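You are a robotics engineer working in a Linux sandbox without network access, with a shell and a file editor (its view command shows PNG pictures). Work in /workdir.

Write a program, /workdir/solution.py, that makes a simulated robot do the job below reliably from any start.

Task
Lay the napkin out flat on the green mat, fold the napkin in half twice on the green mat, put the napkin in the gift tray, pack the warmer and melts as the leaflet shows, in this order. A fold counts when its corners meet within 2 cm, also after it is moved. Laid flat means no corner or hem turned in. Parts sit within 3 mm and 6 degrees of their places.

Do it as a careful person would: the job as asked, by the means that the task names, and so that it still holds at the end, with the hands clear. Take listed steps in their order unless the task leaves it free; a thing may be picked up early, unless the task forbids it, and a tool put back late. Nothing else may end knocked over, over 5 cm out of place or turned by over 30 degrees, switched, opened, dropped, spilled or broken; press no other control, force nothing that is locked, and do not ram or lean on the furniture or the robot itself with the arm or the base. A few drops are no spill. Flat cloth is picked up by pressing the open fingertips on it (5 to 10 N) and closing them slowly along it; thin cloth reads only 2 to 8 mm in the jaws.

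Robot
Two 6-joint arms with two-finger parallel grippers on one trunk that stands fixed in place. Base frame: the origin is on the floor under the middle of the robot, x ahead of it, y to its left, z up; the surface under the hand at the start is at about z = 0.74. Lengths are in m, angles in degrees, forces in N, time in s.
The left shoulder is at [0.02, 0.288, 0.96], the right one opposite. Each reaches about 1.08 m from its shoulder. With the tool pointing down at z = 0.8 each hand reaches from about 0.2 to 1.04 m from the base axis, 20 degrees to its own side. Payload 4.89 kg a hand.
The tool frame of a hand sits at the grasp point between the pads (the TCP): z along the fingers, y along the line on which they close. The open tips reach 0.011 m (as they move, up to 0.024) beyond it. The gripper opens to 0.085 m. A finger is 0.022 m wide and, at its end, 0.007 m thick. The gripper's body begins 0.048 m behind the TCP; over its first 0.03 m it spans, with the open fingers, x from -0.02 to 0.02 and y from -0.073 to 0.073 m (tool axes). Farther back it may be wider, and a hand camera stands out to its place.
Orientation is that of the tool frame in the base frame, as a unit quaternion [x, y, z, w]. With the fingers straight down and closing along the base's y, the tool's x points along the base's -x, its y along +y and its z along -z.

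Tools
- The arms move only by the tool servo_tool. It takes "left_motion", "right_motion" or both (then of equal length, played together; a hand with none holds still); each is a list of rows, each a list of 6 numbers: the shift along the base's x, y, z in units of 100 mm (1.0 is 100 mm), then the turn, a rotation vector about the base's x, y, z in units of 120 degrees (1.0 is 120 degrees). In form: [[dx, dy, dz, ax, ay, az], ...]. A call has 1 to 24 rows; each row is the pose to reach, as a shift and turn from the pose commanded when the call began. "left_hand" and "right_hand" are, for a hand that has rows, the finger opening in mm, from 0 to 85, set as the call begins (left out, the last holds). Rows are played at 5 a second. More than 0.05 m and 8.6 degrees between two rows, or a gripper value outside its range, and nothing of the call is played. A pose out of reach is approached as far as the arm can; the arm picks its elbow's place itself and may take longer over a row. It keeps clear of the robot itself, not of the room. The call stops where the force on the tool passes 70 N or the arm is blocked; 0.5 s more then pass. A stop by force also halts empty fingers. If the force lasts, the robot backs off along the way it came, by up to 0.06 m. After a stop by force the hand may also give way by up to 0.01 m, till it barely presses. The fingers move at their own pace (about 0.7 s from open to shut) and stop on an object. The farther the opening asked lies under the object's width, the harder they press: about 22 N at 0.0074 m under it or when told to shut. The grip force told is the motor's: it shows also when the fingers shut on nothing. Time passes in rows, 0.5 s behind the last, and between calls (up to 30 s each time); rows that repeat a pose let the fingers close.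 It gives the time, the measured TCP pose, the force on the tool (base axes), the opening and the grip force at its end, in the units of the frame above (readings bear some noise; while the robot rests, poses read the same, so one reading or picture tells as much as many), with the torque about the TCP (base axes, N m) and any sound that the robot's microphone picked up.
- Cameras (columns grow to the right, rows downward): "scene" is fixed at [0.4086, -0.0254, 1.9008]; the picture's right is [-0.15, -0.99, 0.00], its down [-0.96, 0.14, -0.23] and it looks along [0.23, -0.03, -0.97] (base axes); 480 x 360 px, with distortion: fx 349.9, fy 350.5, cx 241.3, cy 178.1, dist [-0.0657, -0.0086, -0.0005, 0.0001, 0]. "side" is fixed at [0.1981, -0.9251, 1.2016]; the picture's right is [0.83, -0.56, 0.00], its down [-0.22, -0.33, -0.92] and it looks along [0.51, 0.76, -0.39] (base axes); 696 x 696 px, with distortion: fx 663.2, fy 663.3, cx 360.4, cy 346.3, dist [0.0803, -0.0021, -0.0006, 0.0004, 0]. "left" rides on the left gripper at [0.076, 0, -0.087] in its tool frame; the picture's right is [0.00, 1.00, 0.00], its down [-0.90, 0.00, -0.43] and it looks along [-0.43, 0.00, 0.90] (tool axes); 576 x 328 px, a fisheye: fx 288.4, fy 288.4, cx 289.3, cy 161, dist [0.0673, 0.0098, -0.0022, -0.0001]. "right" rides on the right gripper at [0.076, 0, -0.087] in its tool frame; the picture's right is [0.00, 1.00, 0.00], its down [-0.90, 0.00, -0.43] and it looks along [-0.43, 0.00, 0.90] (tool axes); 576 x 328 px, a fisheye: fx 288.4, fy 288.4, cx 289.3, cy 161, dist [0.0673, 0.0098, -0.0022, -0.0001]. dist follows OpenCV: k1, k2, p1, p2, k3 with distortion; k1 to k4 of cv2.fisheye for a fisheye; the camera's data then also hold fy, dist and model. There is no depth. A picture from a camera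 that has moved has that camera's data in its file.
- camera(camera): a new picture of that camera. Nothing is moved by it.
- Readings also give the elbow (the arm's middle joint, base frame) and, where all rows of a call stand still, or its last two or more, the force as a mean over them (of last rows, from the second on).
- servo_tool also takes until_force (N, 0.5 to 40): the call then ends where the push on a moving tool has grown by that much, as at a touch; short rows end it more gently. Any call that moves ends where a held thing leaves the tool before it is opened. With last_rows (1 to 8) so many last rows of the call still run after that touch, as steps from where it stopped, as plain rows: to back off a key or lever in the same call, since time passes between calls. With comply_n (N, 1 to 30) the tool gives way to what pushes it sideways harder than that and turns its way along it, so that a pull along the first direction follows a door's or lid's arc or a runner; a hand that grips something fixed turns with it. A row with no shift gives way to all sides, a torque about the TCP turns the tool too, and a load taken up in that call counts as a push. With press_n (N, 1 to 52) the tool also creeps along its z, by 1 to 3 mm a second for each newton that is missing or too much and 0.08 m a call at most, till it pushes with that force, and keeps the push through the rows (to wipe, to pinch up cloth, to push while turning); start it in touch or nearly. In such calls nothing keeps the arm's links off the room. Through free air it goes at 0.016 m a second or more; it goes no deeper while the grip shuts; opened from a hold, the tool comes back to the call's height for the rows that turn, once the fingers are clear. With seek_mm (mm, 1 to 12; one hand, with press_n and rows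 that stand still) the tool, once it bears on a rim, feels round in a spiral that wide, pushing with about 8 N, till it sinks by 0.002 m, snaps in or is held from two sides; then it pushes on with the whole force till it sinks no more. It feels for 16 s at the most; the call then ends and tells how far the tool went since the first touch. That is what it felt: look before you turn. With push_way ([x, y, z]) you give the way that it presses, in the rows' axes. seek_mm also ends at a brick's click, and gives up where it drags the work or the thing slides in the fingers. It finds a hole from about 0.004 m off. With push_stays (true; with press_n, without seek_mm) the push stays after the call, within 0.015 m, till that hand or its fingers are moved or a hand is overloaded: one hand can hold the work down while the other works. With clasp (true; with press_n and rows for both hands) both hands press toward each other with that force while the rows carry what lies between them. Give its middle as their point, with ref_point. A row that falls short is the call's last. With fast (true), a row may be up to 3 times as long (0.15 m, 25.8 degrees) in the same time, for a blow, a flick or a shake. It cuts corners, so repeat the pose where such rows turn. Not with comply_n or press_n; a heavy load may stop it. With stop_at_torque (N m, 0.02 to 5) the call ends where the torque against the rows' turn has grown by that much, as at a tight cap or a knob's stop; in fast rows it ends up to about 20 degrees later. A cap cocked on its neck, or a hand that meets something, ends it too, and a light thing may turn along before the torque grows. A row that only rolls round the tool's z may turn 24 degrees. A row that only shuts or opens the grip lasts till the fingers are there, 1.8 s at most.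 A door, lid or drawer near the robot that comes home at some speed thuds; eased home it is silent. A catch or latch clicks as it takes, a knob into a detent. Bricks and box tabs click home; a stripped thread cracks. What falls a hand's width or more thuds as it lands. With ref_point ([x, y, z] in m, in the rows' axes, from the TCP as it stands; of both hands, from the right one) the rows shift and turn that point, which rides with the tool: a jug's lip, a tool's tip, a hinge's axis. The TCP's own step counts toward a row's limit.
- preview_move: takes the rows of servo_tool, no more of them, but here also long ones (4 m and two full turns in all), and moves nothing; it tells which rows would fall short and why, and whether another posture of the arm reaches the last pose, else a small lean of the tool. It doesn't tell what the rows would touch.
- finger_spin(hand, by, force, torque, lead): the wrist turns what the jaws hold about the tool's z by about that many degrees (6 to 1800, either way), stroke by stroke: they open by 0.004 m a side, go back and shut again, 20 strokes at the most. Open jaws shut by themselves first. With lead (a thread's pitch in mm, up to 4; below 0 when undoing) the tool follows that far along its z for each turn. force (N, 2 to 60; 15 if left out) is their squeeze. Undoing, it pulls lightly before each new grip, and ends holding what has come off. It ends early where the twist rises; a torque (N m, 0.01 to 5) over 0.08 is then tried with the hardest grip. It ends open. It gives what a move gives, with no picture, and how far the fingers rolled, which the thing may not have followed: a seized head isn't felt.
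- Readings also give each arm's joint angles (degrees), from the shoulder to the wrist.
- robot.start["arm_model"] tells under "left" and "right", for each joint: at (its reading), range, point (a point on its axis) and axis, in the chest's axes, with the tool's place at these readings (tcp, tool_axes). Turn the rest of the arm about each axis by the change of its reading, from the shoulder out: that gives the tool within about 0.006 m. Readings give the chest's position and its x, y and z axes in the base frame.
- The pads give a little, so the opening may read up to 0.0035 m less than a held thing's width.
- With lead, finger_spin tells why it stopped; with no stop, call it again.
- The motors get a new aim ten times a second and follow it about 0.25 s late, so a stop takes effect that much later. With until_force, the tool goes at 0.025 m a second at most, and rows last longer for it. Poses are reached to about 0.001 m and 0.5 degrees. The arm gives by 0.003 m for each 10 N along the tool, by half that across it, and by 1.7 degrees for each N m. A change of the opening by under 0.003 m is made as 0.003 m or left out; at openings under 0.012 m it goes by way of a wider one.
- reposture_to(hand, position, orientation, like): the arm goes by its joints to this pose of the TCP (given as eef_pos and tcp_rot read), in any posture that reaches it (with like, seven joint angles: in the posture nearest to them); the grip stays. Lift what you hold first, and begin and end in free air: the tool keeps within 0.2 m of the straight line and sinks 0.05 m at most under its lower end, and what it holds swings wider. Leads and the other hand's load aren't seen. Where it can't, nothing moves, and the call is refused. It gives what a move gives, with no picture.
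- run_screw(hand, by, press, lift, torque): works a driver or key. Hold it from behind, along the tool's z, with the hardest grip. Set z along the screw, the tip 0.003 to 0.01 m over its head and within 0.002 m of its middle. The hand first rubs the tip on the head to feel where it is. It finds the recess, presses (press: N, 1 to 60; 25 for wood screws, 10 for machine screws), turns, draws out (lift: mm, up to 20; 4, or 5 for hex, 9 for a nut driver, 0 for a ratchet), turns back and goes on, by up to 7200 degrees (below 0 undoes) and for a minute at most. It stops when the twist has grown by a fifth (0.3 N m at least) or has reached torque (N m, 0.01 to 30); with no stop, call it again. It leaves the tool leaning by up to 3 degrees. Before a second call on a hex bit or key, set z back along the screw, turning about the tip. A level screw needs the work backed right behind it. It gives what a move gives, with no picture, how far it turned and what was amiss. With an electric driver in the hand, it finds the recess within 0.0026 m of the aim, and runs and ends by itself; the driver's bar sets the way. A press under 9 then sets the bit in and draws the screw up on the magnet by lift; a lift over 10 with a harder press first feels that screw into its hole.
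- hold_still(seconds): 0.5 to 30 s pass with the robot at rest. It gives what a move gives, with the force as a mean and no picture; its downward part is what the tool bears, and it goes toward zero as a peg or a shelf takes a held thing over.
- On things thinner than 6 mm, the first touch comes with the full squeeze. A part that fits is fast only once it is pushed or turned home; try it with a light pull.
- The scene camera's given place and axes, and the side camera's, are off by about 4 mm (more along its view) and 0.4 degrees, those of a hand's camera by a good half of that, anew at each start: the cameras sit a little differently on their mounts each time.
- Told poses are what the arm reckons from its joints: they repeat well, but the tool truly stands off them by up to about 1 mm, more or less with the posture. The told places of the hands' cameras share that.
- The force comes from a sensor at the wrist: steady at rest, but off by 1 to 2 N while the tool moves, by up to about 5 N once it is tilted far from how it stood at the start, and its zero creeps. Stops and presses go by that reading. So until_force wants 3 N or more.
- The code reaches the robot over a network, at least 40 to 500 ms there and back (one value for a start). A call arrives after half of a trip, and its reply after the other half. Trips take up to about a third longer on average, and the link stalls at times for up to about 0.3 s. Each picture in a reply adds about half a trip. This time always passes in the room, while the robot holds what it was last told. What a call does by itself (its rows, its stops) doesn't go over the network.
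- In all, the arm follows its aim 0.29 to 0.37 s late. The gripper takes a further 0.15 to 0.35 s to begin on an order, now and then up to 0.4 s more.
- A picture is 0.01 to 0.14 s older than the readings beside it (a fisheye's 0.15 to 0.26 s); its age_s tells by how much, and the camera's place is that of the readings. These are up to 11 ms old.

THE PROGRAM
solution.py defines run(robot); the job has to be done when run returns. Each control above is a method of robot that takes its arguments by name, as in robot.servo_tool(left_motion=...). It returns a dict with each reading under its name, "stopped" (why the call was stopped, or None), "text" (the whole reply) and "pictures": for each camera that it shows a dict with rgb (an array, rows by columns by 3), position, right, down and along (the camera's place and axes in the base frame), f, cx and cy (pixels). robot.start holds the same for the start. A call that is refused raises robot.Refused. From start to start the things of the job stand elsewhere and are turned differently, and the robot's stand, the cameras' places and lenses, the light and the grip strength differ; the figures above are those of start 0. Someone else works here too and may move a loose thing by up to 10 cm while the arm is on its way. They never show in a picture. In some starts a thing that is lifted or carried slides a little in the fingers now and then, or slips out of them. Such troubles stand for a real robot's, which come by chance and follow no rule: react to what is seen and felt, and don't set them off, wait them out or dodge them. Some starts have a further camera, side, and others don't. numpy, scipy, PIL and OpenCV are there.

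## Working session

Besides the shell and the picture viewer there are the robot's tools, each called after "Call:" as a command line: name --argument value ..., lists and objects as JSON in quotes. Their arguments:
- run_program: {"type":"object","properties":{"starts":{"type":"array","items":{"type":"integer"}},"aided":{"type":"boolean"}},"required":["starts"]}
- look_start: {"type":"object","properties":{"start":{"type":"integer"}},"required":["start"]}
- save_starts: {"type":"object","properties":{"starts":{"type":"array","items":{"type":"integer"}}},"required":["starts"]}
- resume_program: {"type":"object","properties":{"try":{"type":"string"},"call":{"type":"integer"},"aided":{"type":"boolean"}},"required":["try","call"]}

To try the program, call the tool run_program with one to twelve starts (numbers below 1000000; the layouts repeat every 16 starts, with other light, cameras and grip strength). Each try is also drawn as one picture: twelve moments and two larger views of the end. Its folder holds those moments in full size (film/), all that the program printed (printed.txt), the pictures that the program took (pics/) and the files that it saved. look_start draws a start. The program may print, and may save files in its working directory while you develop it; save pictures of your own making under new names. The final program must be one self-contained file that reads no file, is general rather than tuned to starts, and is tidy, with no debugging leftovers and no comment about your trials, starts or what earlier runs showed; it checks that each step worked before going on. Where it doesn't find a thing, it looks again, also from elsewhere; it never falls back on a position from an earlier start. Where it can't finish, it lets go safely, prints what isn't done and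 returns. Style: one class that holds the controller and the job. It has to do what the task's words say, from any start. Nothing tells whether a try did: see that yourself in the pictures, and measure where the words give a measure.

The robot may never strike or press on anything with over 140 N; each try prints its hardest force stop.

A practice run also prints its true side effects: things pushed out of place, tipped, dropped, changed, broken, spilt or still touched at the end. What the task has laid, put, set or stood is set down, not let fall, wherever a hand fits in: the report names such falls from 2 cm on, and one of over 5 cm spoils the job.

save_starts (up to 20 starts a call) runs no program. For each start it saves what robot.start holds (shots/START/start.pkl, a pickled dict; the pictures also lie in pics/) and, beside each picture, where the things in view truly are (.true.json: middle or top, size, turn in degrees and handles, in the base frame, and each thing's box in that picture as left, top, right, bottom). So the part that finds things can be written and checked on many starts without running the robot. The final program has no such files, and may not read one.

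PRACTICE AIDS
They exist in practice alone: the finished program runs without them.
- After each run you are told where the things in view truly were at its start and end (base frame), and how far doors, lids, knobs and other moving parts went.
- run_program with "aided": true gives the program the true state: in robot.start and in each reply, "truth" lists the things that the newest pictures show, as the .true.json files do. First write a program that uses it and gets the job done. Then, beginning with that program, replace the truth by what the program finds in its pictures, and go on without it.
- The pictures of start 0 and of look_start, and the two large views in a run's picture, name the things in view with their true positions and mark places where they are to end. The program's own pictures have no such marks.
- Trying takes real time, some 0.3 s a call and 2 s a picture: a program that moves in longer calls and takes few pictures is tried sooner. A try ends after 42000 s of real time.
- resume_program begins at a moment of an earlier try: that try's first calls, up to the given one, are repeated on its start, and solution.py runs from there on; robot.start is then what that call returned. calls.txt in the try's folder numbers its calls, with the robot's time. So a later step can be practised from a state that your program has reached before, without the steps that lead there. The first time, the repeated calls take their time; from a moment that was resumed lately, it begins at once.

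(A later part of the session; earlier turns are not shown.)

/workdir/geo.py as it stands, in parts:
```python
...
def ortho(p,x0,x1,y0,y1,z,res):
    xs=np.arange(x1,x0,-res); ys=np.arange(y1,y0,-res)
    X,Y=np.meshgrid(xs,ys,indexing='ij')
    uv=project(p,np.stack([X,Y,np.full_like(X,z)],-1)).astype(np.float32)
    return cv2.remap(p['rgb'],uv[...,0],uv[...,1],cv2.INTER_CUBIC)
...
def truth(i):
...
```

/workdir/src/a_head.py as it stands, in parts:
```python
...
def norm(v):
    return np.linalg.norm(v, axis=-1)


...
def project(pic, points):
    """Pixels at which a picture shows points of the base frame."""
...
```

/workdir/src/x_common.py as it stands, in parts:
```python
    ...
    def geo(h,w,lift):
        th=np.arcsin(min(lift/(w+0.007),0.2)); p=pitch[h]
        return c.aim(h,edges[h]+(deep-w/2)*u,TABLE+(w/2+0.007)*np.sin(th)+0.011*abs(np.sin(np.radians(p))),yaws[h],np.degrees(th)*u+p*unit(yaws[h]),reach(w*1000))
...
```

```bash
cd /workdir; cat src/z_dev.py src/x_common.py; ls runs; cat geo.py; cat mont.py
```

```text
import time, json, os
class Dev(GiftPacker):
    def __init__(self, robot):
        super().__init__(robot); self.t0=time.time(); self.k=0; self.truth=robot.start.get('truth'); self.logf=open('log.txt','w'); self.released=None; self.npic=0
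    def w(self,*a): print(f"[{time.time()-self.t0:.0f}s c{self.now['clock']}]",*a,file=self.logf,flush=True)
    def call(self,name,**a):
        r=super().call(name,**a); n=self.now
        self.w('  ',name,{k:(len(v) if k.endswith('motion') else v) for k,v in a.items()},'STOP '+str(r) if r else '',*[f"|{h[0]} {np.round(self.pose(h),4).tolist()[:3]}{np.round(self.pose(h)[3:]).tolist()} F{n[h+'_ft_force']} w{n[h+'_width']} g{n[h+'_grasp_force']}" for h in HANDS if h+'_motion' in a])
        known=('clock','left','right','chest')
        for line in n['text'].split('\n'):
            if not line.startswith(known): self.w('      TEXT',line[:300])
        return r
    def look(self,camera):
        r=self.robot.camera(camera=camera); self.truth=r.get('truth') or self.truth; self.npic+=1
        self.w('   look',camera,self.npic); self.pic=self.unmasked(camera,r['pictures'][camera])
        with open('truth.txt','a') as f: print(json.dumps({'cam':camera,'n':self.npic,'pos':list(self.pic['position']),'truth':r.get('truth'),'mat':None if self.mat is None else list(self.mat),**{h:[list(self.pose(h)),self.width(h)] for h in HANDS}}),file=f)
        return self.pic
    def shots(self,hands=HANDS):
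        for h in hands: self.look(h)
    def true(self,name):
        for t in self.truth or []:
            if t['name']==name and 'top' not in t: return t
    def note(self,text,cloth=None,marks=(),side=False):
        if side:
            try: self.look('side')
            except Exception: pass
        n=self.true('napkin'); self.k+=1
        self.w(f'N{self.k}',text,'' if cloth is None else f"area {cloth['area']:.4f}",'' if not n else f"TRUE open {n['lies_open']} top {n['top_z']} "+str(np.round((np.array(n['own_corners'])-[*self.mat,TABLE])*1000).astype(int).tolist()))
        if cloth is not None:
            im=cloth['rgb'].astype(np.uint8).copy(); o=cloth['xy'][0,0]
            px=lambda p:(int((p[1]-o[1])/CELL),int((p[0]-o[0])/CELL))
            for p in marks: cv2.circle(im,px(p),7,(0,0,255),2)
            if n:
                for p in n['own_corners']: cv2.circle(im,px(p),3,(0,255,255),-1)
            im=np.ascontiguousarray(im[::-1,::-1][50:,40:]); cv2.putText(im,text[:30],(3,50),0,0.7,(255,255,255),2)
            cv2.imwrite(f'n{self.k:02d}.png',im[...,::-1])

def reach(w): return 0.0245-0.057*(0.9954-np.sqrt(1-(w/114-0.096)**2))
def tn(c,text,cam='scene'):
    c.look(cam); c.note(text)
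def tc(c): return np.array(c.true('napkin')['own_corners'])[:,:2]
def pair(c,mid,up,line,span,pitch,lean=(0,0),ahead=TIP,yaws=None):
    """hands on a line that runs from the left hand to the right one"""
    out={}
    for h,s,way,p in (('left',-1,line,pitch[0]),('right',1,line+180,pitch[1])):
        now=c.pose(h)[3] if yaws is None else yaws[h]
        out[h]=c.aim(h,mid+s*span/2*unit(line),TABLE+up+0.011*abs(np.sin(np.radians(p))),now+wrap(way-now,180),p*unit(way)+lean,ahead)
    return out
def shift(c,v,dz=0.0,**k):
    row=[[*(v*10).tolist(),dz*10,0,0,0]]
    return c.call('servo_tool',left_motion=row,right_motion=row,**k)
def scoop(c,a,b,inward,deep,gap,tilt,pitch,yaws,force=4,steps=1):
    """a, b: points of the fold for left and right; inward: way into the cloth"""
    line=heading(b-a); span=norm(b-a); w=(deep+gap)*1000; u=unit(inward); mid=(a+b)/2+(deep-gap)/2*u
    c.go({h:[c.raised(h,0.84),p] for h,p in pair(c,mid,0.05,line,span,pitch,tilt*u,yaws=yaws).items()},grip=dict.fromkeys(HANDS,w))
    c.go(pair(c,mid,0.005,line,span,pitch,tilt*u),0.15); c.bear_down(HANDS,force); c.shots()
    if steps>1:
        shift(c,u*(w-16)/2000,left_hand=16.0,right_hand=16.0,press_n=force); w=16; c.shots()
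    shift(c,u*(w/2000-0.002),left_hand=0.0,right_hand=0.0,press_n=force); c.shots(); c.note('scooped')
def scoop2(c,a,b,inward,deep,gap,tilt,pitch,yaws,force=4,mid_w=36,more=5):
    line=heading(b-a); span=norm(b-a); w=(deep+gap)*1000; u=unit(inward); mid=(a+b)/2+(deep-gap)/2*u
    c.go({h:[c.raised(h,0.84),p] for h,p in pair(c,mid,0.05,line,span,pitch,tilt*u,yaws=yaws).items()},grip=dict.fromkeys(HANDS,w))
    c.go(pair(c,mid,0.004+reach(w)-TIP,line,span,pitch,tilt*u),0.15); c.bear_down(HANDS,force); c.shots()
    shift(c,u*(w-mid_w)/2000,left_hand=float(mid_w),right_hand=float(mid_w),press_n=force); c.shots(); c.note('half')
    row=[[*(u*(mid_w/2000-0.004)*10).tolist(),0,more*u[1]/120,-more*u[0]/120,0]]
    c.call('servo_tool',left_motion=row,right_motion=row,left_hand=0.0,right_hand=0.0,press_n=force); c.shots(); c.note('scooped')
def gather(c,hands,w,force=3.2,step=4.5):
    c.bear_down(hands,force)
    for o in np.linspace(w,13,int(round((w-13)/step))+1)[1:]: c.stay(hands,grip=o,press_n=force)
    c.stay(hands,grip=0,press_n=force)
def smooth(c,hands,w,way,force=3.2,steps=4):
    """open under press while the inner finger stays put"""
    c.bear_down(hands,force)
    for o in np.linspace(14,w,steps):
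        a={}
        for h in hands:
            a[h+'_motion']=[[*(unit(way)*(o/1000-c.width(h))*5).tolist(),0,0,0,0]]; a[h+'_hand']=float(o)
        c.call('servo_tool',press_n=force,**a)
def tipat(c,h,xy,up,way,pitch=0.0,w=0.0):
    now=c.pose(h)[3]
    return c.aim(h,xy,TABLE+up+0.011*abs(np.sin(np.radians(pitch))),now+wrap(way-now,180),pitch*unit(way),reach(w) if w else TIP)
def probe(c,poses):
    a={}
    for h,p in poses.items():
        o=c.pose(h); a[h+'_motion']=[[*((p[:3]-o[:3])*10).tolist(),*((c.attitude(p)*c.attitude(o).inv()).as_rotvec(degrees=True)/120).tolist()]]
    try: return c.robot.preview_move(**a)['text'][:200]
    except Exception as e: return repr(e)
def plough(c,edges,inward,deep,stack,pitch,yaws,force=5,gap=0.008,step=0.007):
    """edges: hand -> point of the edge"""
    u=unit(inward)
    def geo(h,w,lift):
        th=np.arcsin(min(lift/(w+0.007),0.2)); p=pitch[h]
        return c.aim(h,edges[h]+(deep-w/2)*u,TABLE+(w/2+0.007)*np.sin(th)+0.011*abs(np.sin(np.radians(p))),yaws[h],np.degrees(th)*u+p*unit(yaws[h]),reach(w*1000))
    w0=deep+gap; P={h:geo(h,w0,stack+0.0005) for h in edges}; up=lambda z: np.array([0,0,z,0,0,0])
    if c.go({h:[c.raised(h,0.84),P[h]+up(0.04)] for h in edges},grip=dict.fromkeys(edges,w0*1000)): return False
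    c.go({h:P[h]+up(0.002) for h in edges},0.15); c.bear_down(edges,force)
    ws=list(np.linspace(w0,0.013,int(round((w0-0.013)/step))+1)[1:])+[0.004]
    for k,w in enumerate(ws):
        a={}
        for h in edges:
            Q=geo(h,w,stack+0.0005+0.0002*k)
            a[h+'_motion']=[[*((Q[:3]-P[h][:3])*10).tolist(),*((c.attitude(Q)*c.attitude(P[h]).inv()).as_rotvec(degrees=True)/120).tolist()]]; a[h+'_hand']=float(w*1000*(w>0.01)); P[h]=Q
        c.call('servo_tool',press_n=force,**a)
        if k==1: c.look('left'); c.note('half')
    c.shots(); c.note('ploughed')
    return True
002_start0
003_start0
003_start1
003_start10
003_start14
003_start3
003_start8
004_start0
004_start1
004_start11
004_start12
004_start15
004_start2
004_start3
004_start4
004_start5
004_start6
004_start7
004_start9
005_start1
006_start1
007_start1
008_start0
008_start1
008_start12
008_start13
008_start14
008_start2
008_start3
008_start4
008_start5
008_start6
008_start7
008_start8
009_start1
010_start1
011_start0
011_start1
011_start10
011_start11
011_start2
011_start3
011_start4
011_start5
011_start6
011_start7
011_start8
011_start9
012_start8
013_start8
014_start8
015_start8
016_start8
017_start8
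018_start8
019_start8
020_start8
021_start8
022_start8
023_start8
024_start8
025_start8
026_start8
027_start1
import numpy as np, cv2, pickle, json
def project(p, P):
    P=np.asarray(P,float); sh=P.shape[:-1]; d=P.reshape(-1,3)-p['position']
    x,y,z=d@p['right'],d@p['down'],d@p['along']
    k=p['dist']
    if p['model']=='fisheye':
        r=np.hypot(x,y); th=np.arctan2(r,z); t2=th*th
        s=th*(1+t2*(k[0]+t2*(k[1]+t2*(k[2]+t2*k[3]))))/np.maximum(r,1e-9)
        u,v=x*s,y*s
    else:
        z=np.maximum(z,1e-3)
        a,b=x/z,y/z; r2=np.minimum(a*a+b*b,2.0); s=1+r2*(k[0]+r2*(k[1]+r2*k[4]))
        u=a*s+2*k[2]*a*b+k[3]*(r2+2*a*a); v=b*s+k[2]*(r2+2*b*b)+2*k[3]*a*b
    return np.stack([u*p['f']+p['cx'],v*p['fy']+p['cy']],-1).reshape(*sh,2)
def ortho(p,x0,x1,y0,y1,z,res):
    xs=np.arange(x1,x0,-res); ys=np.arange(y1,y0,-res)
    X,Y=np.meshgrid(xs,ys,indexing='ij')
    uv=project(p,np.stack([X,Y,np.full_like(X,z)],-1)).astype(np.float32)
    return cv2.remap(p['rgb'],uv[...,0],uv[...,1],cv2.INTER_CUBIC)
def start(i): return pickle.load(open(f'/workdir/shots/{i}/start.pkl','rb'))
def truth(i):
    T={}
    import os
    for c in ('scene','side','right','left'):
        f=f'/workdir/shots/{i}/pics/000_{c}.true.json'
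        if os.path.exists(f):
            for t in json.load(open(f))['things']:
                T[t['name']+('_top' if 'top' in t else '')]=t
    return T
#!/usr/bin/env python3
import sys
from PIL import Image, ImageDraw
def mont(files,out,cols=2,scale=1.0):
    ims=[Image.open(f).convert('RGB') for f in files]
    w=int(max(i.size[0] for i in ims)*scale); h=int(max(i.size[1] for i in ims)*scale)
    W=Image.new('RGB',(w*min(cols,len(ims)),h*((len(ims)+cols-1)//cols)))
    for k,(f,i) in enumerate(zip(files,ims)):
        i=i.resize((int(i.size[0]*scale),int(i.size[1]*scale)),Image.LANCZOS)
        ImageDraw.Draw(i).text((3,3),'/'.join(f.replace('/pics','').split('/')[-2:])[:-4],fill=(255,255,0),stroke_width=1,stroke_fill=(0,0,0))
        W.paste(i,((k%cols)*w,(k//cols)*h))
    W.save(out)
if __name__=='__main__':
    mont(sys.argv[4:],sys.argv[1],int(sys.argv[2]),float(sys.argv[3]))
```

```bash
cd /workdir; ls runs/008_start0 runs/008_start0/pics | head -60; python3 - <<'E'
import json
for l in open('runs/008_start0/truth.txt').readlines()[:1]:
    d=json.loads(l); print(d['cam'],d['pos'],d['mat'],d['right'])
    for t in d['truth']: print(t)
E
cat runs/008_start0/pics/002_right.json; python3 mont.py v/m.png 2 1.3 $(ls runs/008_start0/pics/*_right.png | head -8)
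```

```text
runs/008_start0:
calls.txt
film
film.png
log.txt
n01.png
n02.png
n03.png
n04.png
n05.png
n06.png
n08.png
n10.png
n12.png
pics
printed.txt
solution.py
truth.txt

runs/008_start0/pics:
000_left.json
000_left.png
000_right.json
000_right.png
000_scene.json
000_scene.png
000_side.json
000_side.png
002_right.json
002_right.png
004_right.json
004_right.png
007_right.json
007_right.png
010_right.json
010_right.png
012_right.json
012_right.png
014_right.json
014_right.png
017_right.json
017_right.png
019_right.json
019_right.png
023_left.json
023_left.png
025_left.json
025_left.png
038_right.json
038_right.png
043_left.json
043_left.png
056_right.json
056_right.png
058_right.json
058_right.png
071_right.json
071_right.png
073_right.json
073_right.png
right [0.4813, -0.488, 1.1866] [0.6980000000000001, 0.09200000000000001] [[0.5573, -0.4877, 1.1002, -0.11459152082900914, 0.22918258328731603, -0.00022918258328731605], 0.0851]
{'name': 'napkin', 'centre': [0.656, 0.025, 0.761], 'corners': [[0.571, 0.098, 0.744], [0.633, -0.07, 0.757], [0.782, -0.001, 0.741], [0.638, 0.116, 0.756]], 'top_z': 0.798, 'own_corners': [[0.571, 0.098, 0.744], [0.616, -0.027, 0.741], [0.626, 0.018, 0.798], [0.782, -0.001, 0.741]], 'lies_open': 0.22}
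{'name': 'green mat', 'top': [0.698, 0.098, 0.74], 'size': [0.44, 0.44], 'yaw': -90.0}
{'name': 'gift tray', 'top': [0.585, -0.257, 0.758], 'size': [0.208, 0.208], 'yaw': -90.0}
{'name': 'beeswax tealight', 'centre': [0.576, -0.491, 0.764], 'size': [0.038, 0.038, 0.024], 'yaw': 82.0, 'tilt': 0, 'foot_top_z': [0.752, 0.776]}
{'name': 'melt warmer', 'centre': [0.647, -0.421, 0.781], 'size': [0.058, 0.058, 0.058], 'yaw': 72.0, 'tilt': 0, 'foot_top_z': [0.752, 0.81]}
{'name': 'warmer dish', 'centre': [0.765, -0.538, 0.762], 'size': [0.058, 0.058, 0.021], 'yaw': 105.0, 'tilt': 0, 'foot_top_z': [0.752, 0.773]}
{'name': 'pink wax melt', 'centre': [0.69, -0.522, 0.762], 'size': [0.03, 0.03, 0.021], 'yaw': -168.0, 'tilt': 0, 'foot_top_z': [0.752, 0.773]}
{'name': 'green wax melt', 'centre': [0.548, -0.424, 0.762], 'size': [0.03, 0.03, 0.021], 'yaw': -122.0, 'tilt': 0, 'foot_top_z': [0.752, 0.773]}
{'name': 'orange wax melt', 'centre': [0.72, -0.461, 0.762], 'size': [0.03, 0.03, 0.021], 'yaw': 161.0, 'tilt': 0, 'foot_top_z': [0.752, 0.773]}
{'name': 'purple wax melt', 'centre': [0.635, -0.543, 0.762], 'size': [0.03, 0.03, 0.021], 'yaw': 88.0, 'tilt': 0, 'foot_top_z': [0.752, 0.773]}
{'name': 'red wax melt', 'centre': [0.494, -0.531, 0.762], 'size': [0.03, 0.03, 0.021], 'yaw': -80.0, 'tilt': 0, 'foot_top_z': [0.752, 0.773]}
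{'name': 'gift board', 'centre': [0.636, -0.372, 0.746], 'size': [0.48, 0.335, 0.012], 'yaw': -90.0, 'tilt': 0, 'foot_top_z': [0.74, 0.752]}
{'name': 'gift tray', 'centre': [0.632, -0.257, 0.765], 'size': [0.222, 0.317, 0.026], 'yaw': -90.0, 'tilt': 0, 'foot_top_z': [0.752, 0.778]}
{"position": [0.4813, -0.488, 1.1866], "right": [0.0026, 1.0, 0.0008], "down": [0.902, -0.0027, 0.4318], "along": [0.4318, -0.0004, -0.902], "f": 288.4, "cx": 289.3, "cy": 161.0, "fy": 288.4, "dist": [0.0673, 0.0098, -0.0022, -0.0001], "model": "fisheye", "age_s": 0.198}
```

View /workdir/v/m.png

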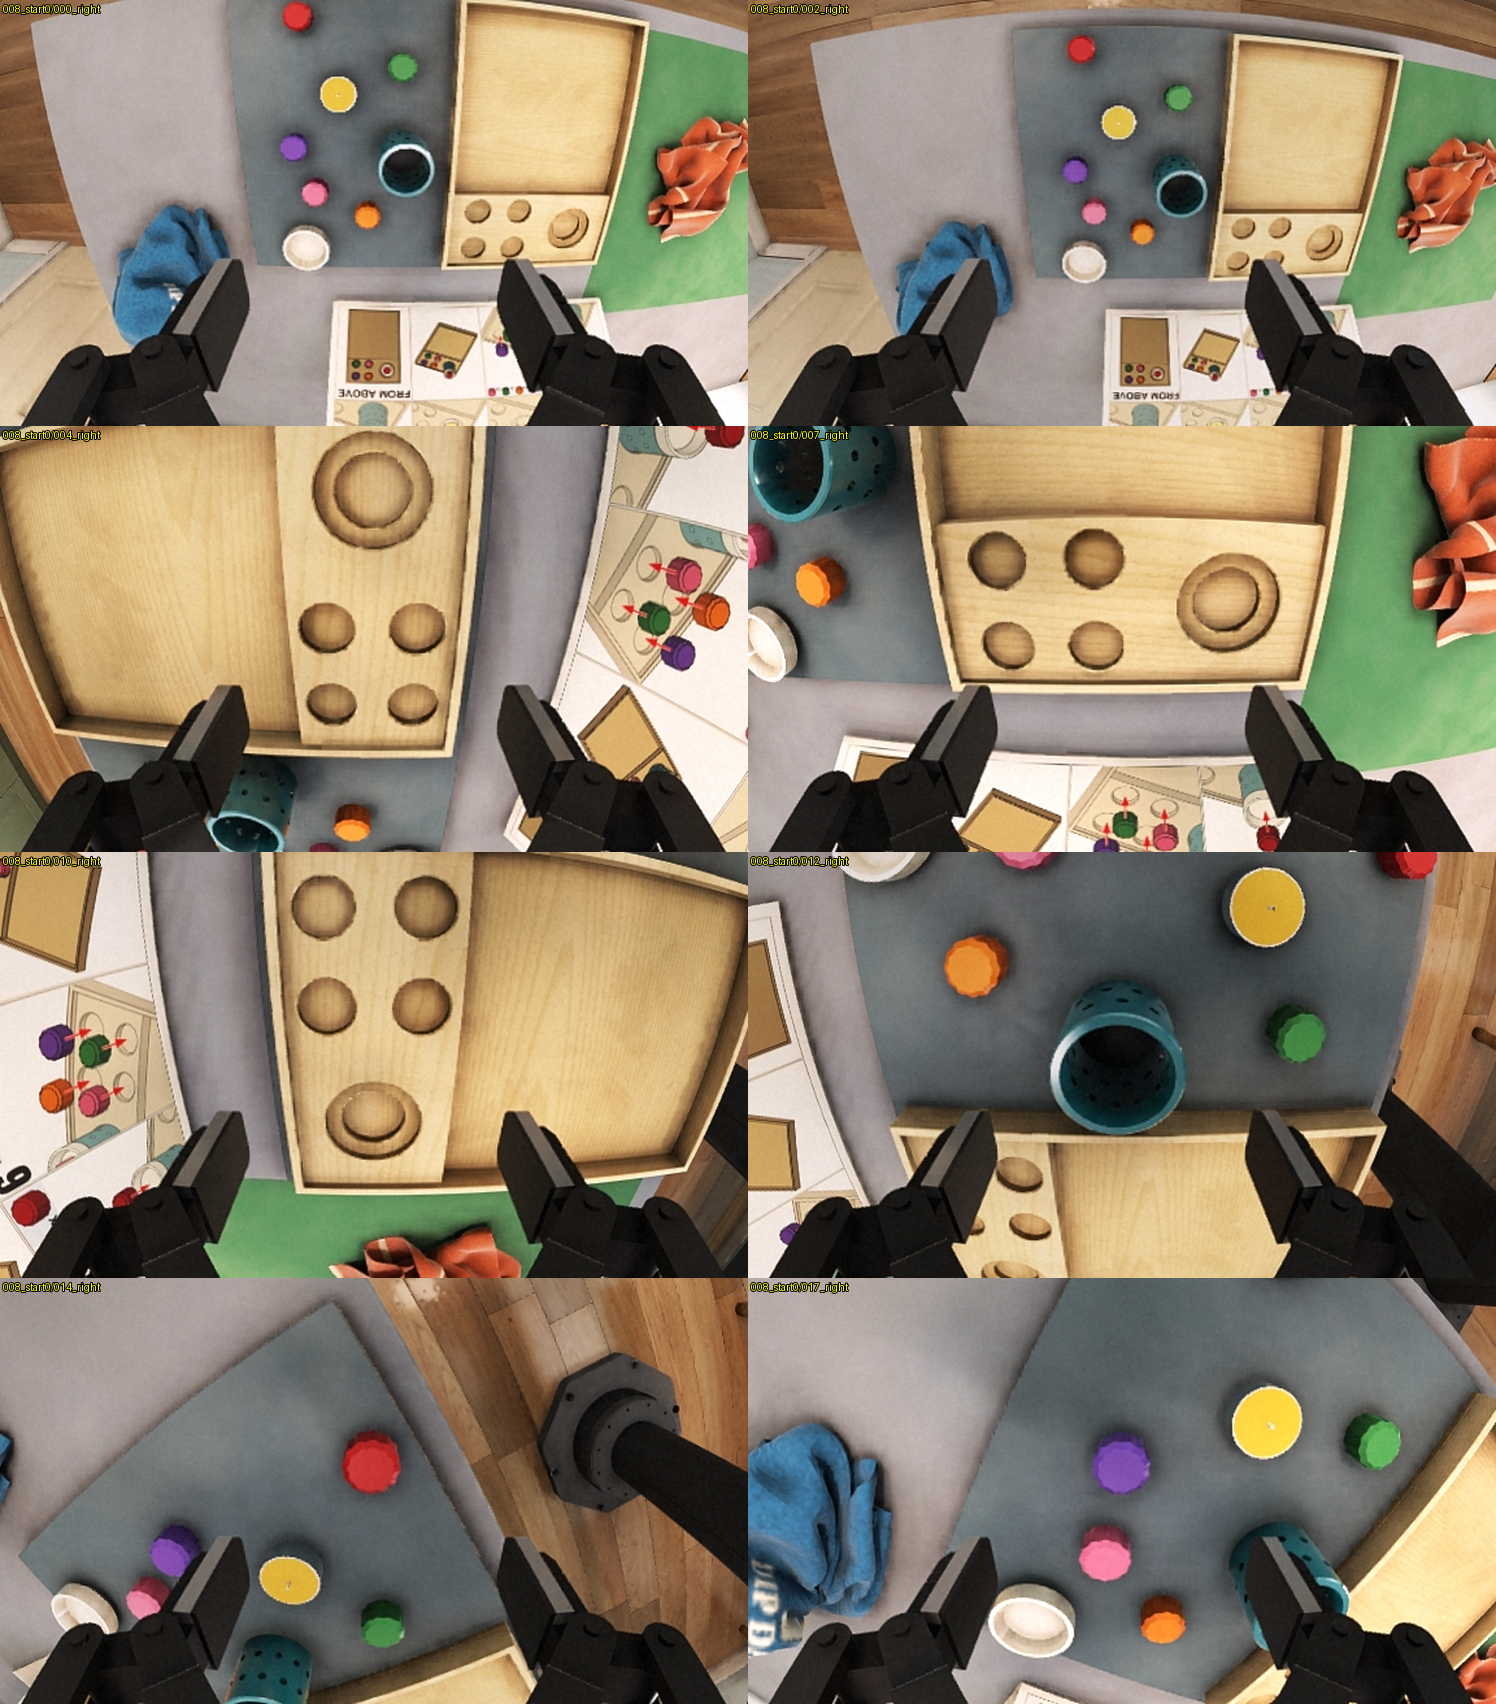

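```bash
cd /workdir; cat > pk.py <<'E'
import numpy as np, cv2, json, glob, os
from PIL import Image
def load(path):
    p=json.load(open(path[:-4]+'.json'))
    for k in ('position','right','down','along','dist'): p[k]=np.array(p[k],float)
    p['rgb']=np.array(Image.open(path).convert('RGB')); p.setdefault('model','pinhole'); return p
def looks(run):
    T=[json.loads(l) for l in open(run+'/truth.txt')]
    fs=sorted(f for f in glob.glob(run+'/pics/*.png') if not os.path.basename(f).startswith('000'))
    return [(f,t) for f,t in zip(fs,T)]
def things(t): return {x['name']+('_top' if 'top' in x else ''):x for x in (t['truth'] or [])}
E
python3 - <<'E'
import pk,geo,numpy as np,cv2
L=pk.looks('runs/008_start0'); T=pk.things(L[0][1]); c=T['gift tray']['centre']
ims=[]
for f,t in L[1:4]:
    p=pk.load(f)
    im=geo.ortho(p,c[0]+0.03,c[0]+0.18,c[1]-0.125,c[1]+0.125,0.772,0.0004)
    ims.append(im)
cv2.imwrite('v/m.png',np.vstack(ims)[...,::-1])
E
```

```text
(no output)
```

View /workdir/v/m.png

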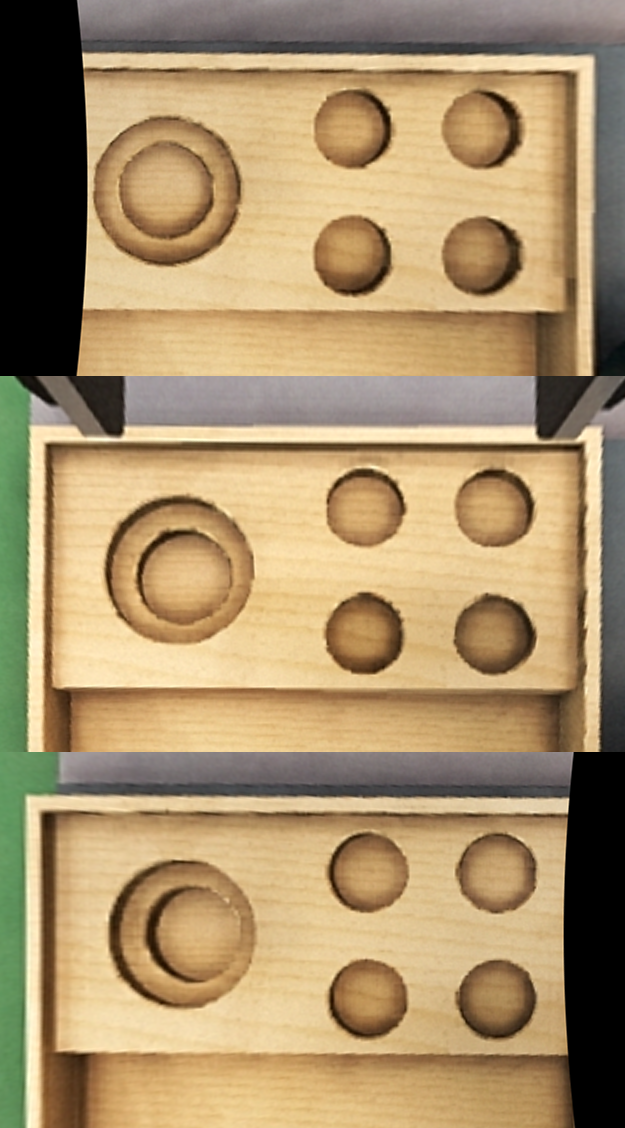

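```bash
cd /workdir; python3 - <<'E'
import pk,geo,numpy as np,cv2
rows=[]
for s in (2,5,6,0):
    L=pk.looks(f'runs/008_start{s}'); T=pk.things(L[0][1]); 
    print(s,T['red wax melt'],T['gift board']['centre'])
    c=np.array(T['red wax melt']['centre']); ims=[]
    for f,t in [L[0]]+L[4:8]:
        p=pk.load(f); uv=geo.project(p,c); d=np.linalg.norm(c-p['position']); r=int(288*0.035/d)
        im=cv2.getRectSubPix(p['rgb'],(2*r,2*r),(float(np.clip(uv[0],0,575)),float(np.clip(uv[1],0,327))))
        ims.append(cv2.resize(im,(280,280),interpolation=cv2.INTER_CUBIC))
    rows.append(np.hstack(ims))
cv2.imwrite('v/m.png',np.vstack(rows)[...,::-1])
for s in range(16):
    T=geo.truth(s); b=np.array(T['gift board']['centre'])
    print(s,np.round(b[:2],3),{k.split()[0 if 'wax melt' in k else -1][:4]:(np.round((np.array(v['centre'])[:2]-b[:2])*1000).astype(int).tolist(),v['tilt']) for k,v in T.items() if 'centre' in v and ('melt' in k or 'tea' in k or 'dish' in k)})
E
```

```text
2 {'name': 'red wax melt', 'centre': [0.568, -0.589, 0.755], 'size': [0.03, 0.03, 0.021], 'yaw': -4.0, 'tilt': 90, 'foot_top_z': [0.734, 0.776]} [0.686, -0.322, 0.746]
5 {'name': 'red wax melt', 'centre': [0.624, -0.474, 0.756], 'size': [0.03, 0.03, 0.021], 'yaw': 122.0, 'tilt': 35, 'foot_top_z': [0.736, 0.777]} [0.736, -0.222, 0.746]
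6 {'name': 'red wax melt', 'centre': [0.654, -0.439, 0.755], 'size': [0.03, 0.03, 0.021], 'yaw': 4.0, 'tilt': 90, 'foot_top_z': [0.734, 0.776]} [0.686, -0.172, 0.746]
0 {'name': 'red wax melt', 'centre': [0.494, -0.531, 0.762], 'size': [0.03, 0.03, 0.021], 'yaw': -80.0, 'tilt': 0, 'foot_top_z': [0.752, 0.773]} [0.636, -0.372, 0.746]
0 [ 0.636 -0.372] {'teal': ([-60, -119], 0), 'warm': ([11, -49], 0), 'dish': ([129, -166], 0), 'pink': ([54, -150], 0), 'gree': ([-88, -52], 0), 'oran': ([84, -89], 0), 'purp': ([-1, -171], 0), 'red': ([-142, -159], 0)}
1 [ 0.736 -0.322] {'teal': ([-98, -55], 0), 'warm': ([83, -75], 0), 'dish': ([97, -155], 0), 'pink': ([145, -37], 0), 'gree': ([-7, -50], 0), 'oran': ([-77, -190], 0), 'purp': ([-45, -101], 0), 'red': ([-167, -59], 0)}
2 [ 0.686 -0.322] {'teal': ([-97, -38], 0), 'warm': ([83, -75], 0), 'dish': ([83, -175], 0), 'pink': ([-71, -186], 0), 'gree': ([146, -90], 0), 'oran': ([-81, -133], 0), 'purp': ([-40, -59], 0), 'red': ([-118, -267], 90)}
3 [ 0.586 -0.372] {'teal': ([-84, -74], 0), 'warm': ([123, -94], 0), 'dish': ([38, -155], 0), 'pink': ([-29, -177], 0), 'gree': ([53, -76], 0), 'oran': ([-50, -130], 0), 'purp': ([-11, -34], 0), 'red': ([-137, -158], 0)}
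4 [ 0.686 -0.172] {'teal': ([-98, -55], 0), 'warm': ([125, -54], 0), 'dish': ([83, -175], 0), 'pink': ([-7, -190], 0), 'gree': ([51, -60], 0), 'oran': ([-35, -126], 0), 'purp': ([16, -133], 0), 'red': ([-154, -237], 0)}
5 [ 0.736 -0.222] {'teal': ([-98, -55], 0), 'warm': ([68, -63], 0), 'dish': ([134, -175], 0), 'pink': ([-8, -43], 0), 'gree': ([-79, -154], 0), 'oran': ([152, -93], 0), 'purp': ([-20, -93], 0), 'red': ([-112, -252], 35)}
6 [ 0.686 -0.172] {'teal': ([-98, -55], 0), 'warm': ([101, -64], 0), 'dish': ([114, -188], 0), 'pink': ([-7, -190], 0), 'gree': ([-7, -50], 0), 'oran': ([-81, -107], 0), 'purp': ([-7, -120], 0), 'red': ([-32, -267], 90)}
7 [ 0.636 -0.322] {'teal': ([-97, -41], 0), 'warm': ([119, -85], 0), 'dish': ([83, -175], 0), 'pink': ([19, -104], 0), 'gree': ([-38, -52], 0), 'oran': ([-77, -190], 0), 'purp': ([-44, -118], 0), 'red': ([-154, -109], 0)}
8 [ 0.586 -0.322] {'teal': ([-98, -55], 0), 'warm': ([105, -55], 0), 'dish': ([134, -156], 0), 'pink': ([-12, -142], 0), 'gree': ([16, -74], 0), 'oran': ([-77, -190], 0), 'purp': ([-65, -127], 0), 'red': ([-163, -83], 0)}
9 [ 0.736 -0.222] {'teal': ([-98, -55], 0), 'warm': ([110, -53], 0), 'dish': ([58, -182], 0), 'pink': ([-13, -29], 0), 'gree': ([148, -150], 0), 'oran': ([28, -77], 0), 'purp': ([-58, -133], 0), 'red': ([-147, -225], 0)}
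10 [ 0.686 -0.322] {'teal': ([-63, -81], 0), 'warm': ([127, -54], 0), 'dish': ([83, -175], 0), 'pink': ([7, -141], 0), 'gree': ([23, -88], 0), 'oran': ([-77, -190], 0), 'purp': ([152, -156], 0), 'red': ([-147, -197], 0)}
11 [ 0.686 -0.322] {'teal': ([-51, -33], 0), 'warm': ([83, -75], 0), 'dish': ([64, -172], 0), 'pink': ([-7, -190], 0), 'gree': ([148, -114], 0), 'oran': ([-88, -126], 0), 'purp': ([-10, -98], 0), 'red': ([-156, -74], 0)}
12 [ 0.536 -0.222] {'teal': ([154, -147], 0), 'warm': ([83, -75], 0), 'dish': ([83, -175], 0), 'pink': ([-68, -105], 0), 'gree': ([-88, -159], 0), 'oran': ([-5, -178], 0), 'purp': ([-13, -102], 0), 'red': ([-138, -178], 0)}
13 [ 0.586 -0.222] {'teal': ([-98, -55], 0), 'warm': ([117, -49], 0), 'dish': ([117, -145], 0), 'pink': ([-19, -189], 0), 'gree': ([-9, -35], 0), 'oran': ([-57, -131], 0), 'purp': ([3, -110], 0), 'red': ([-156, -207], 0)}
14 [ 0.636 -0.222] {'teal': ([-98, -55], 0), 'warm': ([72, -58], 0), 'dish': ([83, -175], 0), 'pink': ([-7, -190], 0), 'gree': ([-26, -66], 0), 'oran': ([-77, -190], 0), 'purp': ([-7, -120], 0), 'red': ([-144, -238], 0)}
15 [ 0.736 -0.322] {'teal': ([-98, -55], 0), 'warm': ([98, -50], 0), 'dish': ([128, -140], 0), 'pink': ([-27, -177], 0), 'gree': ([-47, -46], 0), 'oran': ([-67, -106], 0), 'purp': ([64, -187], 0), 'red': ([-123, -175], 0)}
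```

View /workdir/v/m.png

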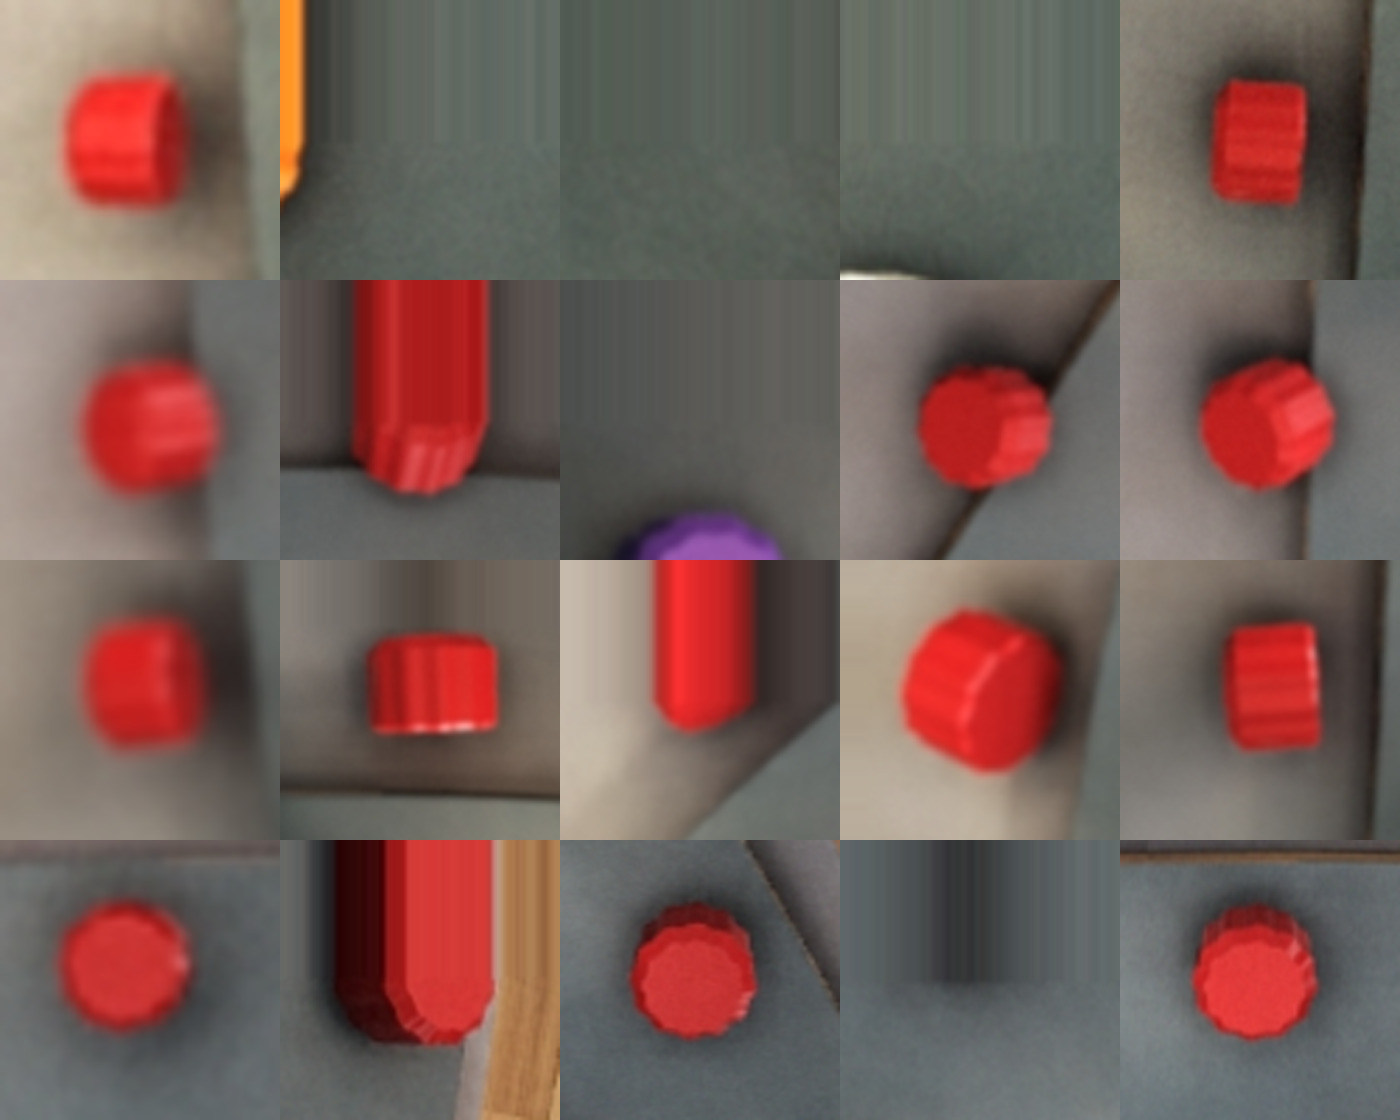

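```bash
cd /workdir; cat > p1.py <<'E'
import pk,geo,numpy as np,cv2,sys
from scipy import optimize
from scipy.spatial.transform import Rotation as R
def corr(p,e):
    A=np.array([p['right'],p['down'],p['along']]); B=R.from_rotvec(e[3:]).as_matrix()@A
    return dict(p,position=p['position']+e[:3]@A,right=B[0],down=B[1],along=B[2])
ang=np.radians(np.arange(0,360,7.5)); ring=np.stack([np.cos(ang),np.sin(ang),0*ang],1)
def model(g,t):
    # g: big x,y,r, small x1,x2,y1,y2,r,z
    C=[(g[0],g[1],g[2])]+[(x,y,g[7]) for x in g[3:5] for y in g[5:7]]
    P=np.concatenate([np.array([x,y,0])+r*ring for x,y,r in C]); N=np.concatenate([ring]*5)
    M=R.from_euler('z',t[2]).as_matrix()
    return P@M.T+[t[0],t[1],g[8]],N@M.T
def meas(p,P,N,reach):
    uv=geo.project(p,P); T=np.cross([0,0,1],N); t=geo.project(p,P+1e-4*T)-uv; n=np.stack([t[:,1],-t[:,0]],1); n/=np.linalg.norm(n,axis=1)[:,None]
    n*=np.sign(((geo.project(p,P+1e-4*N)-uv)*n).sum(1))[:,None]
    s=np.arange(-reach-1,reach+1.01,.25); q=(uv[:,None]+s[None,:,None]*n[:,None]).astype(np.float32)
    g=cv2.remap(cv2.GaussianBlur(p['rgb'].astype(np.float32).mean(2),(0,0),0.7),q[...,0],q[...,1],cv2.INTER_CUBIC)
    d=g[:,8:]-g[:,:-8]; k=d.argmax(1); ok=(uv[:,0]>8)&(uv[:,0]<568)&(uv[:,1]>8)&(uv[:,1]<320)&(d.max(1)>8)
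    return uv+s[4:-4][k][:,None]*n,n,ok
G=np.array([0.106,0.0535,0.030,0.081,0.131,-0.020,-0.072,0.016,0.768]); out=[]
for s in (0,1,2,3,4,5,6,7,8,12,13,14):
    L=pk.looks(f'runs/008_start{s}'); T=pk.things(L[0][1]); c=T['gift tray']['centre']
    ps=[pk.load(f) for f,t in L[1:4]]; x=np.concatenate([G,np.zeros(6)]); t=[c[0],c[1],0]
    for reach in (10,6,3,2):
        P,N=model(x[:9],t); M=[meas(corr(p,x[9:]),P,N,reach) for p in ps]
        def res(x):
            P,N=model(x[:9],t)
            return np.concatenate([((geo.project(corr(p,x[9:]),P)-q)*n).sum(1)[ok] for p,(q,n,ok) in zip(ps,M)]+[x[9:12]/0.0025,x[12:]/0.0045])
        r=optimize.least_squares(res,x,loss='soft_l1',f_scale=0.5,x_scale=0.001); x=r.x
    print(s,np.round(x[:9]*1000,1),np.round(x[9:12]*1000,1),np.round(np.degrees(x[12:]),2),np.round(np.median(np.abs(r.fun)),2),len(r.fun)); out.append(x[:9])
print(np.round(np.mean(out,0)*1000,2),np.round(np.std(out,0)*1000,2))
E
python3 p1.py; python3 - <<'E'
import sys; sys.path.insert(0,'/workdir')
import pk,geo,numpy as np,cv2
ims=[]
for s in (0,3,8,12):
    p=pk.load(f'/workdir/shots/{s}/pics/000_side.png') if __import__('os').path.exists(f'/workdir/shots/{s}/pics/000_side.png') else None
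    if p is None: continue
    T=geo.truth(s); row=[]
    for n in ('warmer dish','melt warmer','beeswax tealight','pink wax melt'):
        c=np.array(T[n]['centre']); uv=geo.project(p,c); r=int(663*0.045/np.linalg.norm(c-p['position']))
        row.append(cv2.resize(cv2.getRectSubPix(p['rgb'],(2*r,2*r),tuple(map(float,uv))),(300,300),interpolation=cv2.INTER_CUBIC))
    ims.append(np.hstack(row))
cv2.imwrite('/workdir/v/m.png',np.vstack(ims)[...,::-1])
E
```

```text
0 [105.3  57.4  30.8  78.9 131.1 -19.4 -72.7  16.4 766.4] [ 0.3  0.2 -0. ] [ 0.17 -0.41  0.06] 0.25 719
1 [104.3  55.8  30.9  77.7 130.4 -21.7 -75.6  16.5 764.8] [-1.5 -0.  -0.1] [ 0.16 -0.01  0.3 ] 0.26 713
2 [106.2  34.   19.1  89.9 122.6 -14.2 -47.6  10.1 851.1] [-1.8 29.2 -0.8] [ 0.17 -0.65 -0.11] 0.25 726
3 [104.8  77.   40.1  70.6 139.1 -23.8 -93.6  21.3 692.8] [ -4.1 -28.   -0.2] [ 0.2  -0.31  0.03] 0.25 721
4 [103.3  59.6  32.   75.8 130.5 -21.  -76.7  17.1 757.4] [-1.  -0.3  0.5] [-0.02 -0.08 -0.32] 0.25 708
5 [105.7  59.9  31.8  78.6 132.9 -20.4 -75.8  16.8 751.7] [-1.7 -8.1 -0.4] [ 0.12 -0.2  -0.08] 0.25 726
6 [104.4  57.8  30.6  78.1 130.7 -19.9 -73.5  16.1 767.6] [-2.9  1.4 -0.3] [ 0.07 -0.13 -0.33] 0.28 707
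7 [105.2  61.4  32.9  76.9 133.2 -21.5 -79.   17.5 751.5] [-0.5 -9.5 -0.7] [ 0.33 -0.29 -0.01] 0.25 726
8 [104.6  55.8  29.7  79.1 130.2 -19.4 -71.6  15.7 767.2] [ 0.5  0.2 -0. ] [ 0.08 -0.06  0.06] 0.24 726
12 [104.9  63.2  33.4  76.2 133.6 -21.4 -80.   17.6 742.1] [-0.7 -8.6 -0.5] [ 0.14 -0.18  0.  ] 0.26 723
13 [105.7  55.4  30.4  79.8 131.6 -20.9 -73.7  16.2 768.8] [-0.5  0.1  0.1] [-0.07 -0.12 -0.04] 0.25 726
14 [105.2  55.2  29.4  80.1 130.4 -19.2 -70.6  15.6 771.1] [ 0.1 -0.1  0.1] [ 0.07  0.01 -0.1 ] 0.24 726
[104.97  57.72  30.92  78.48 131.36 -20.24 -74.19  16.42 762.7 ] [ 0.74  9.17  4.49  4.22  3.55  2.2   9.89  2.38 33.63]
```

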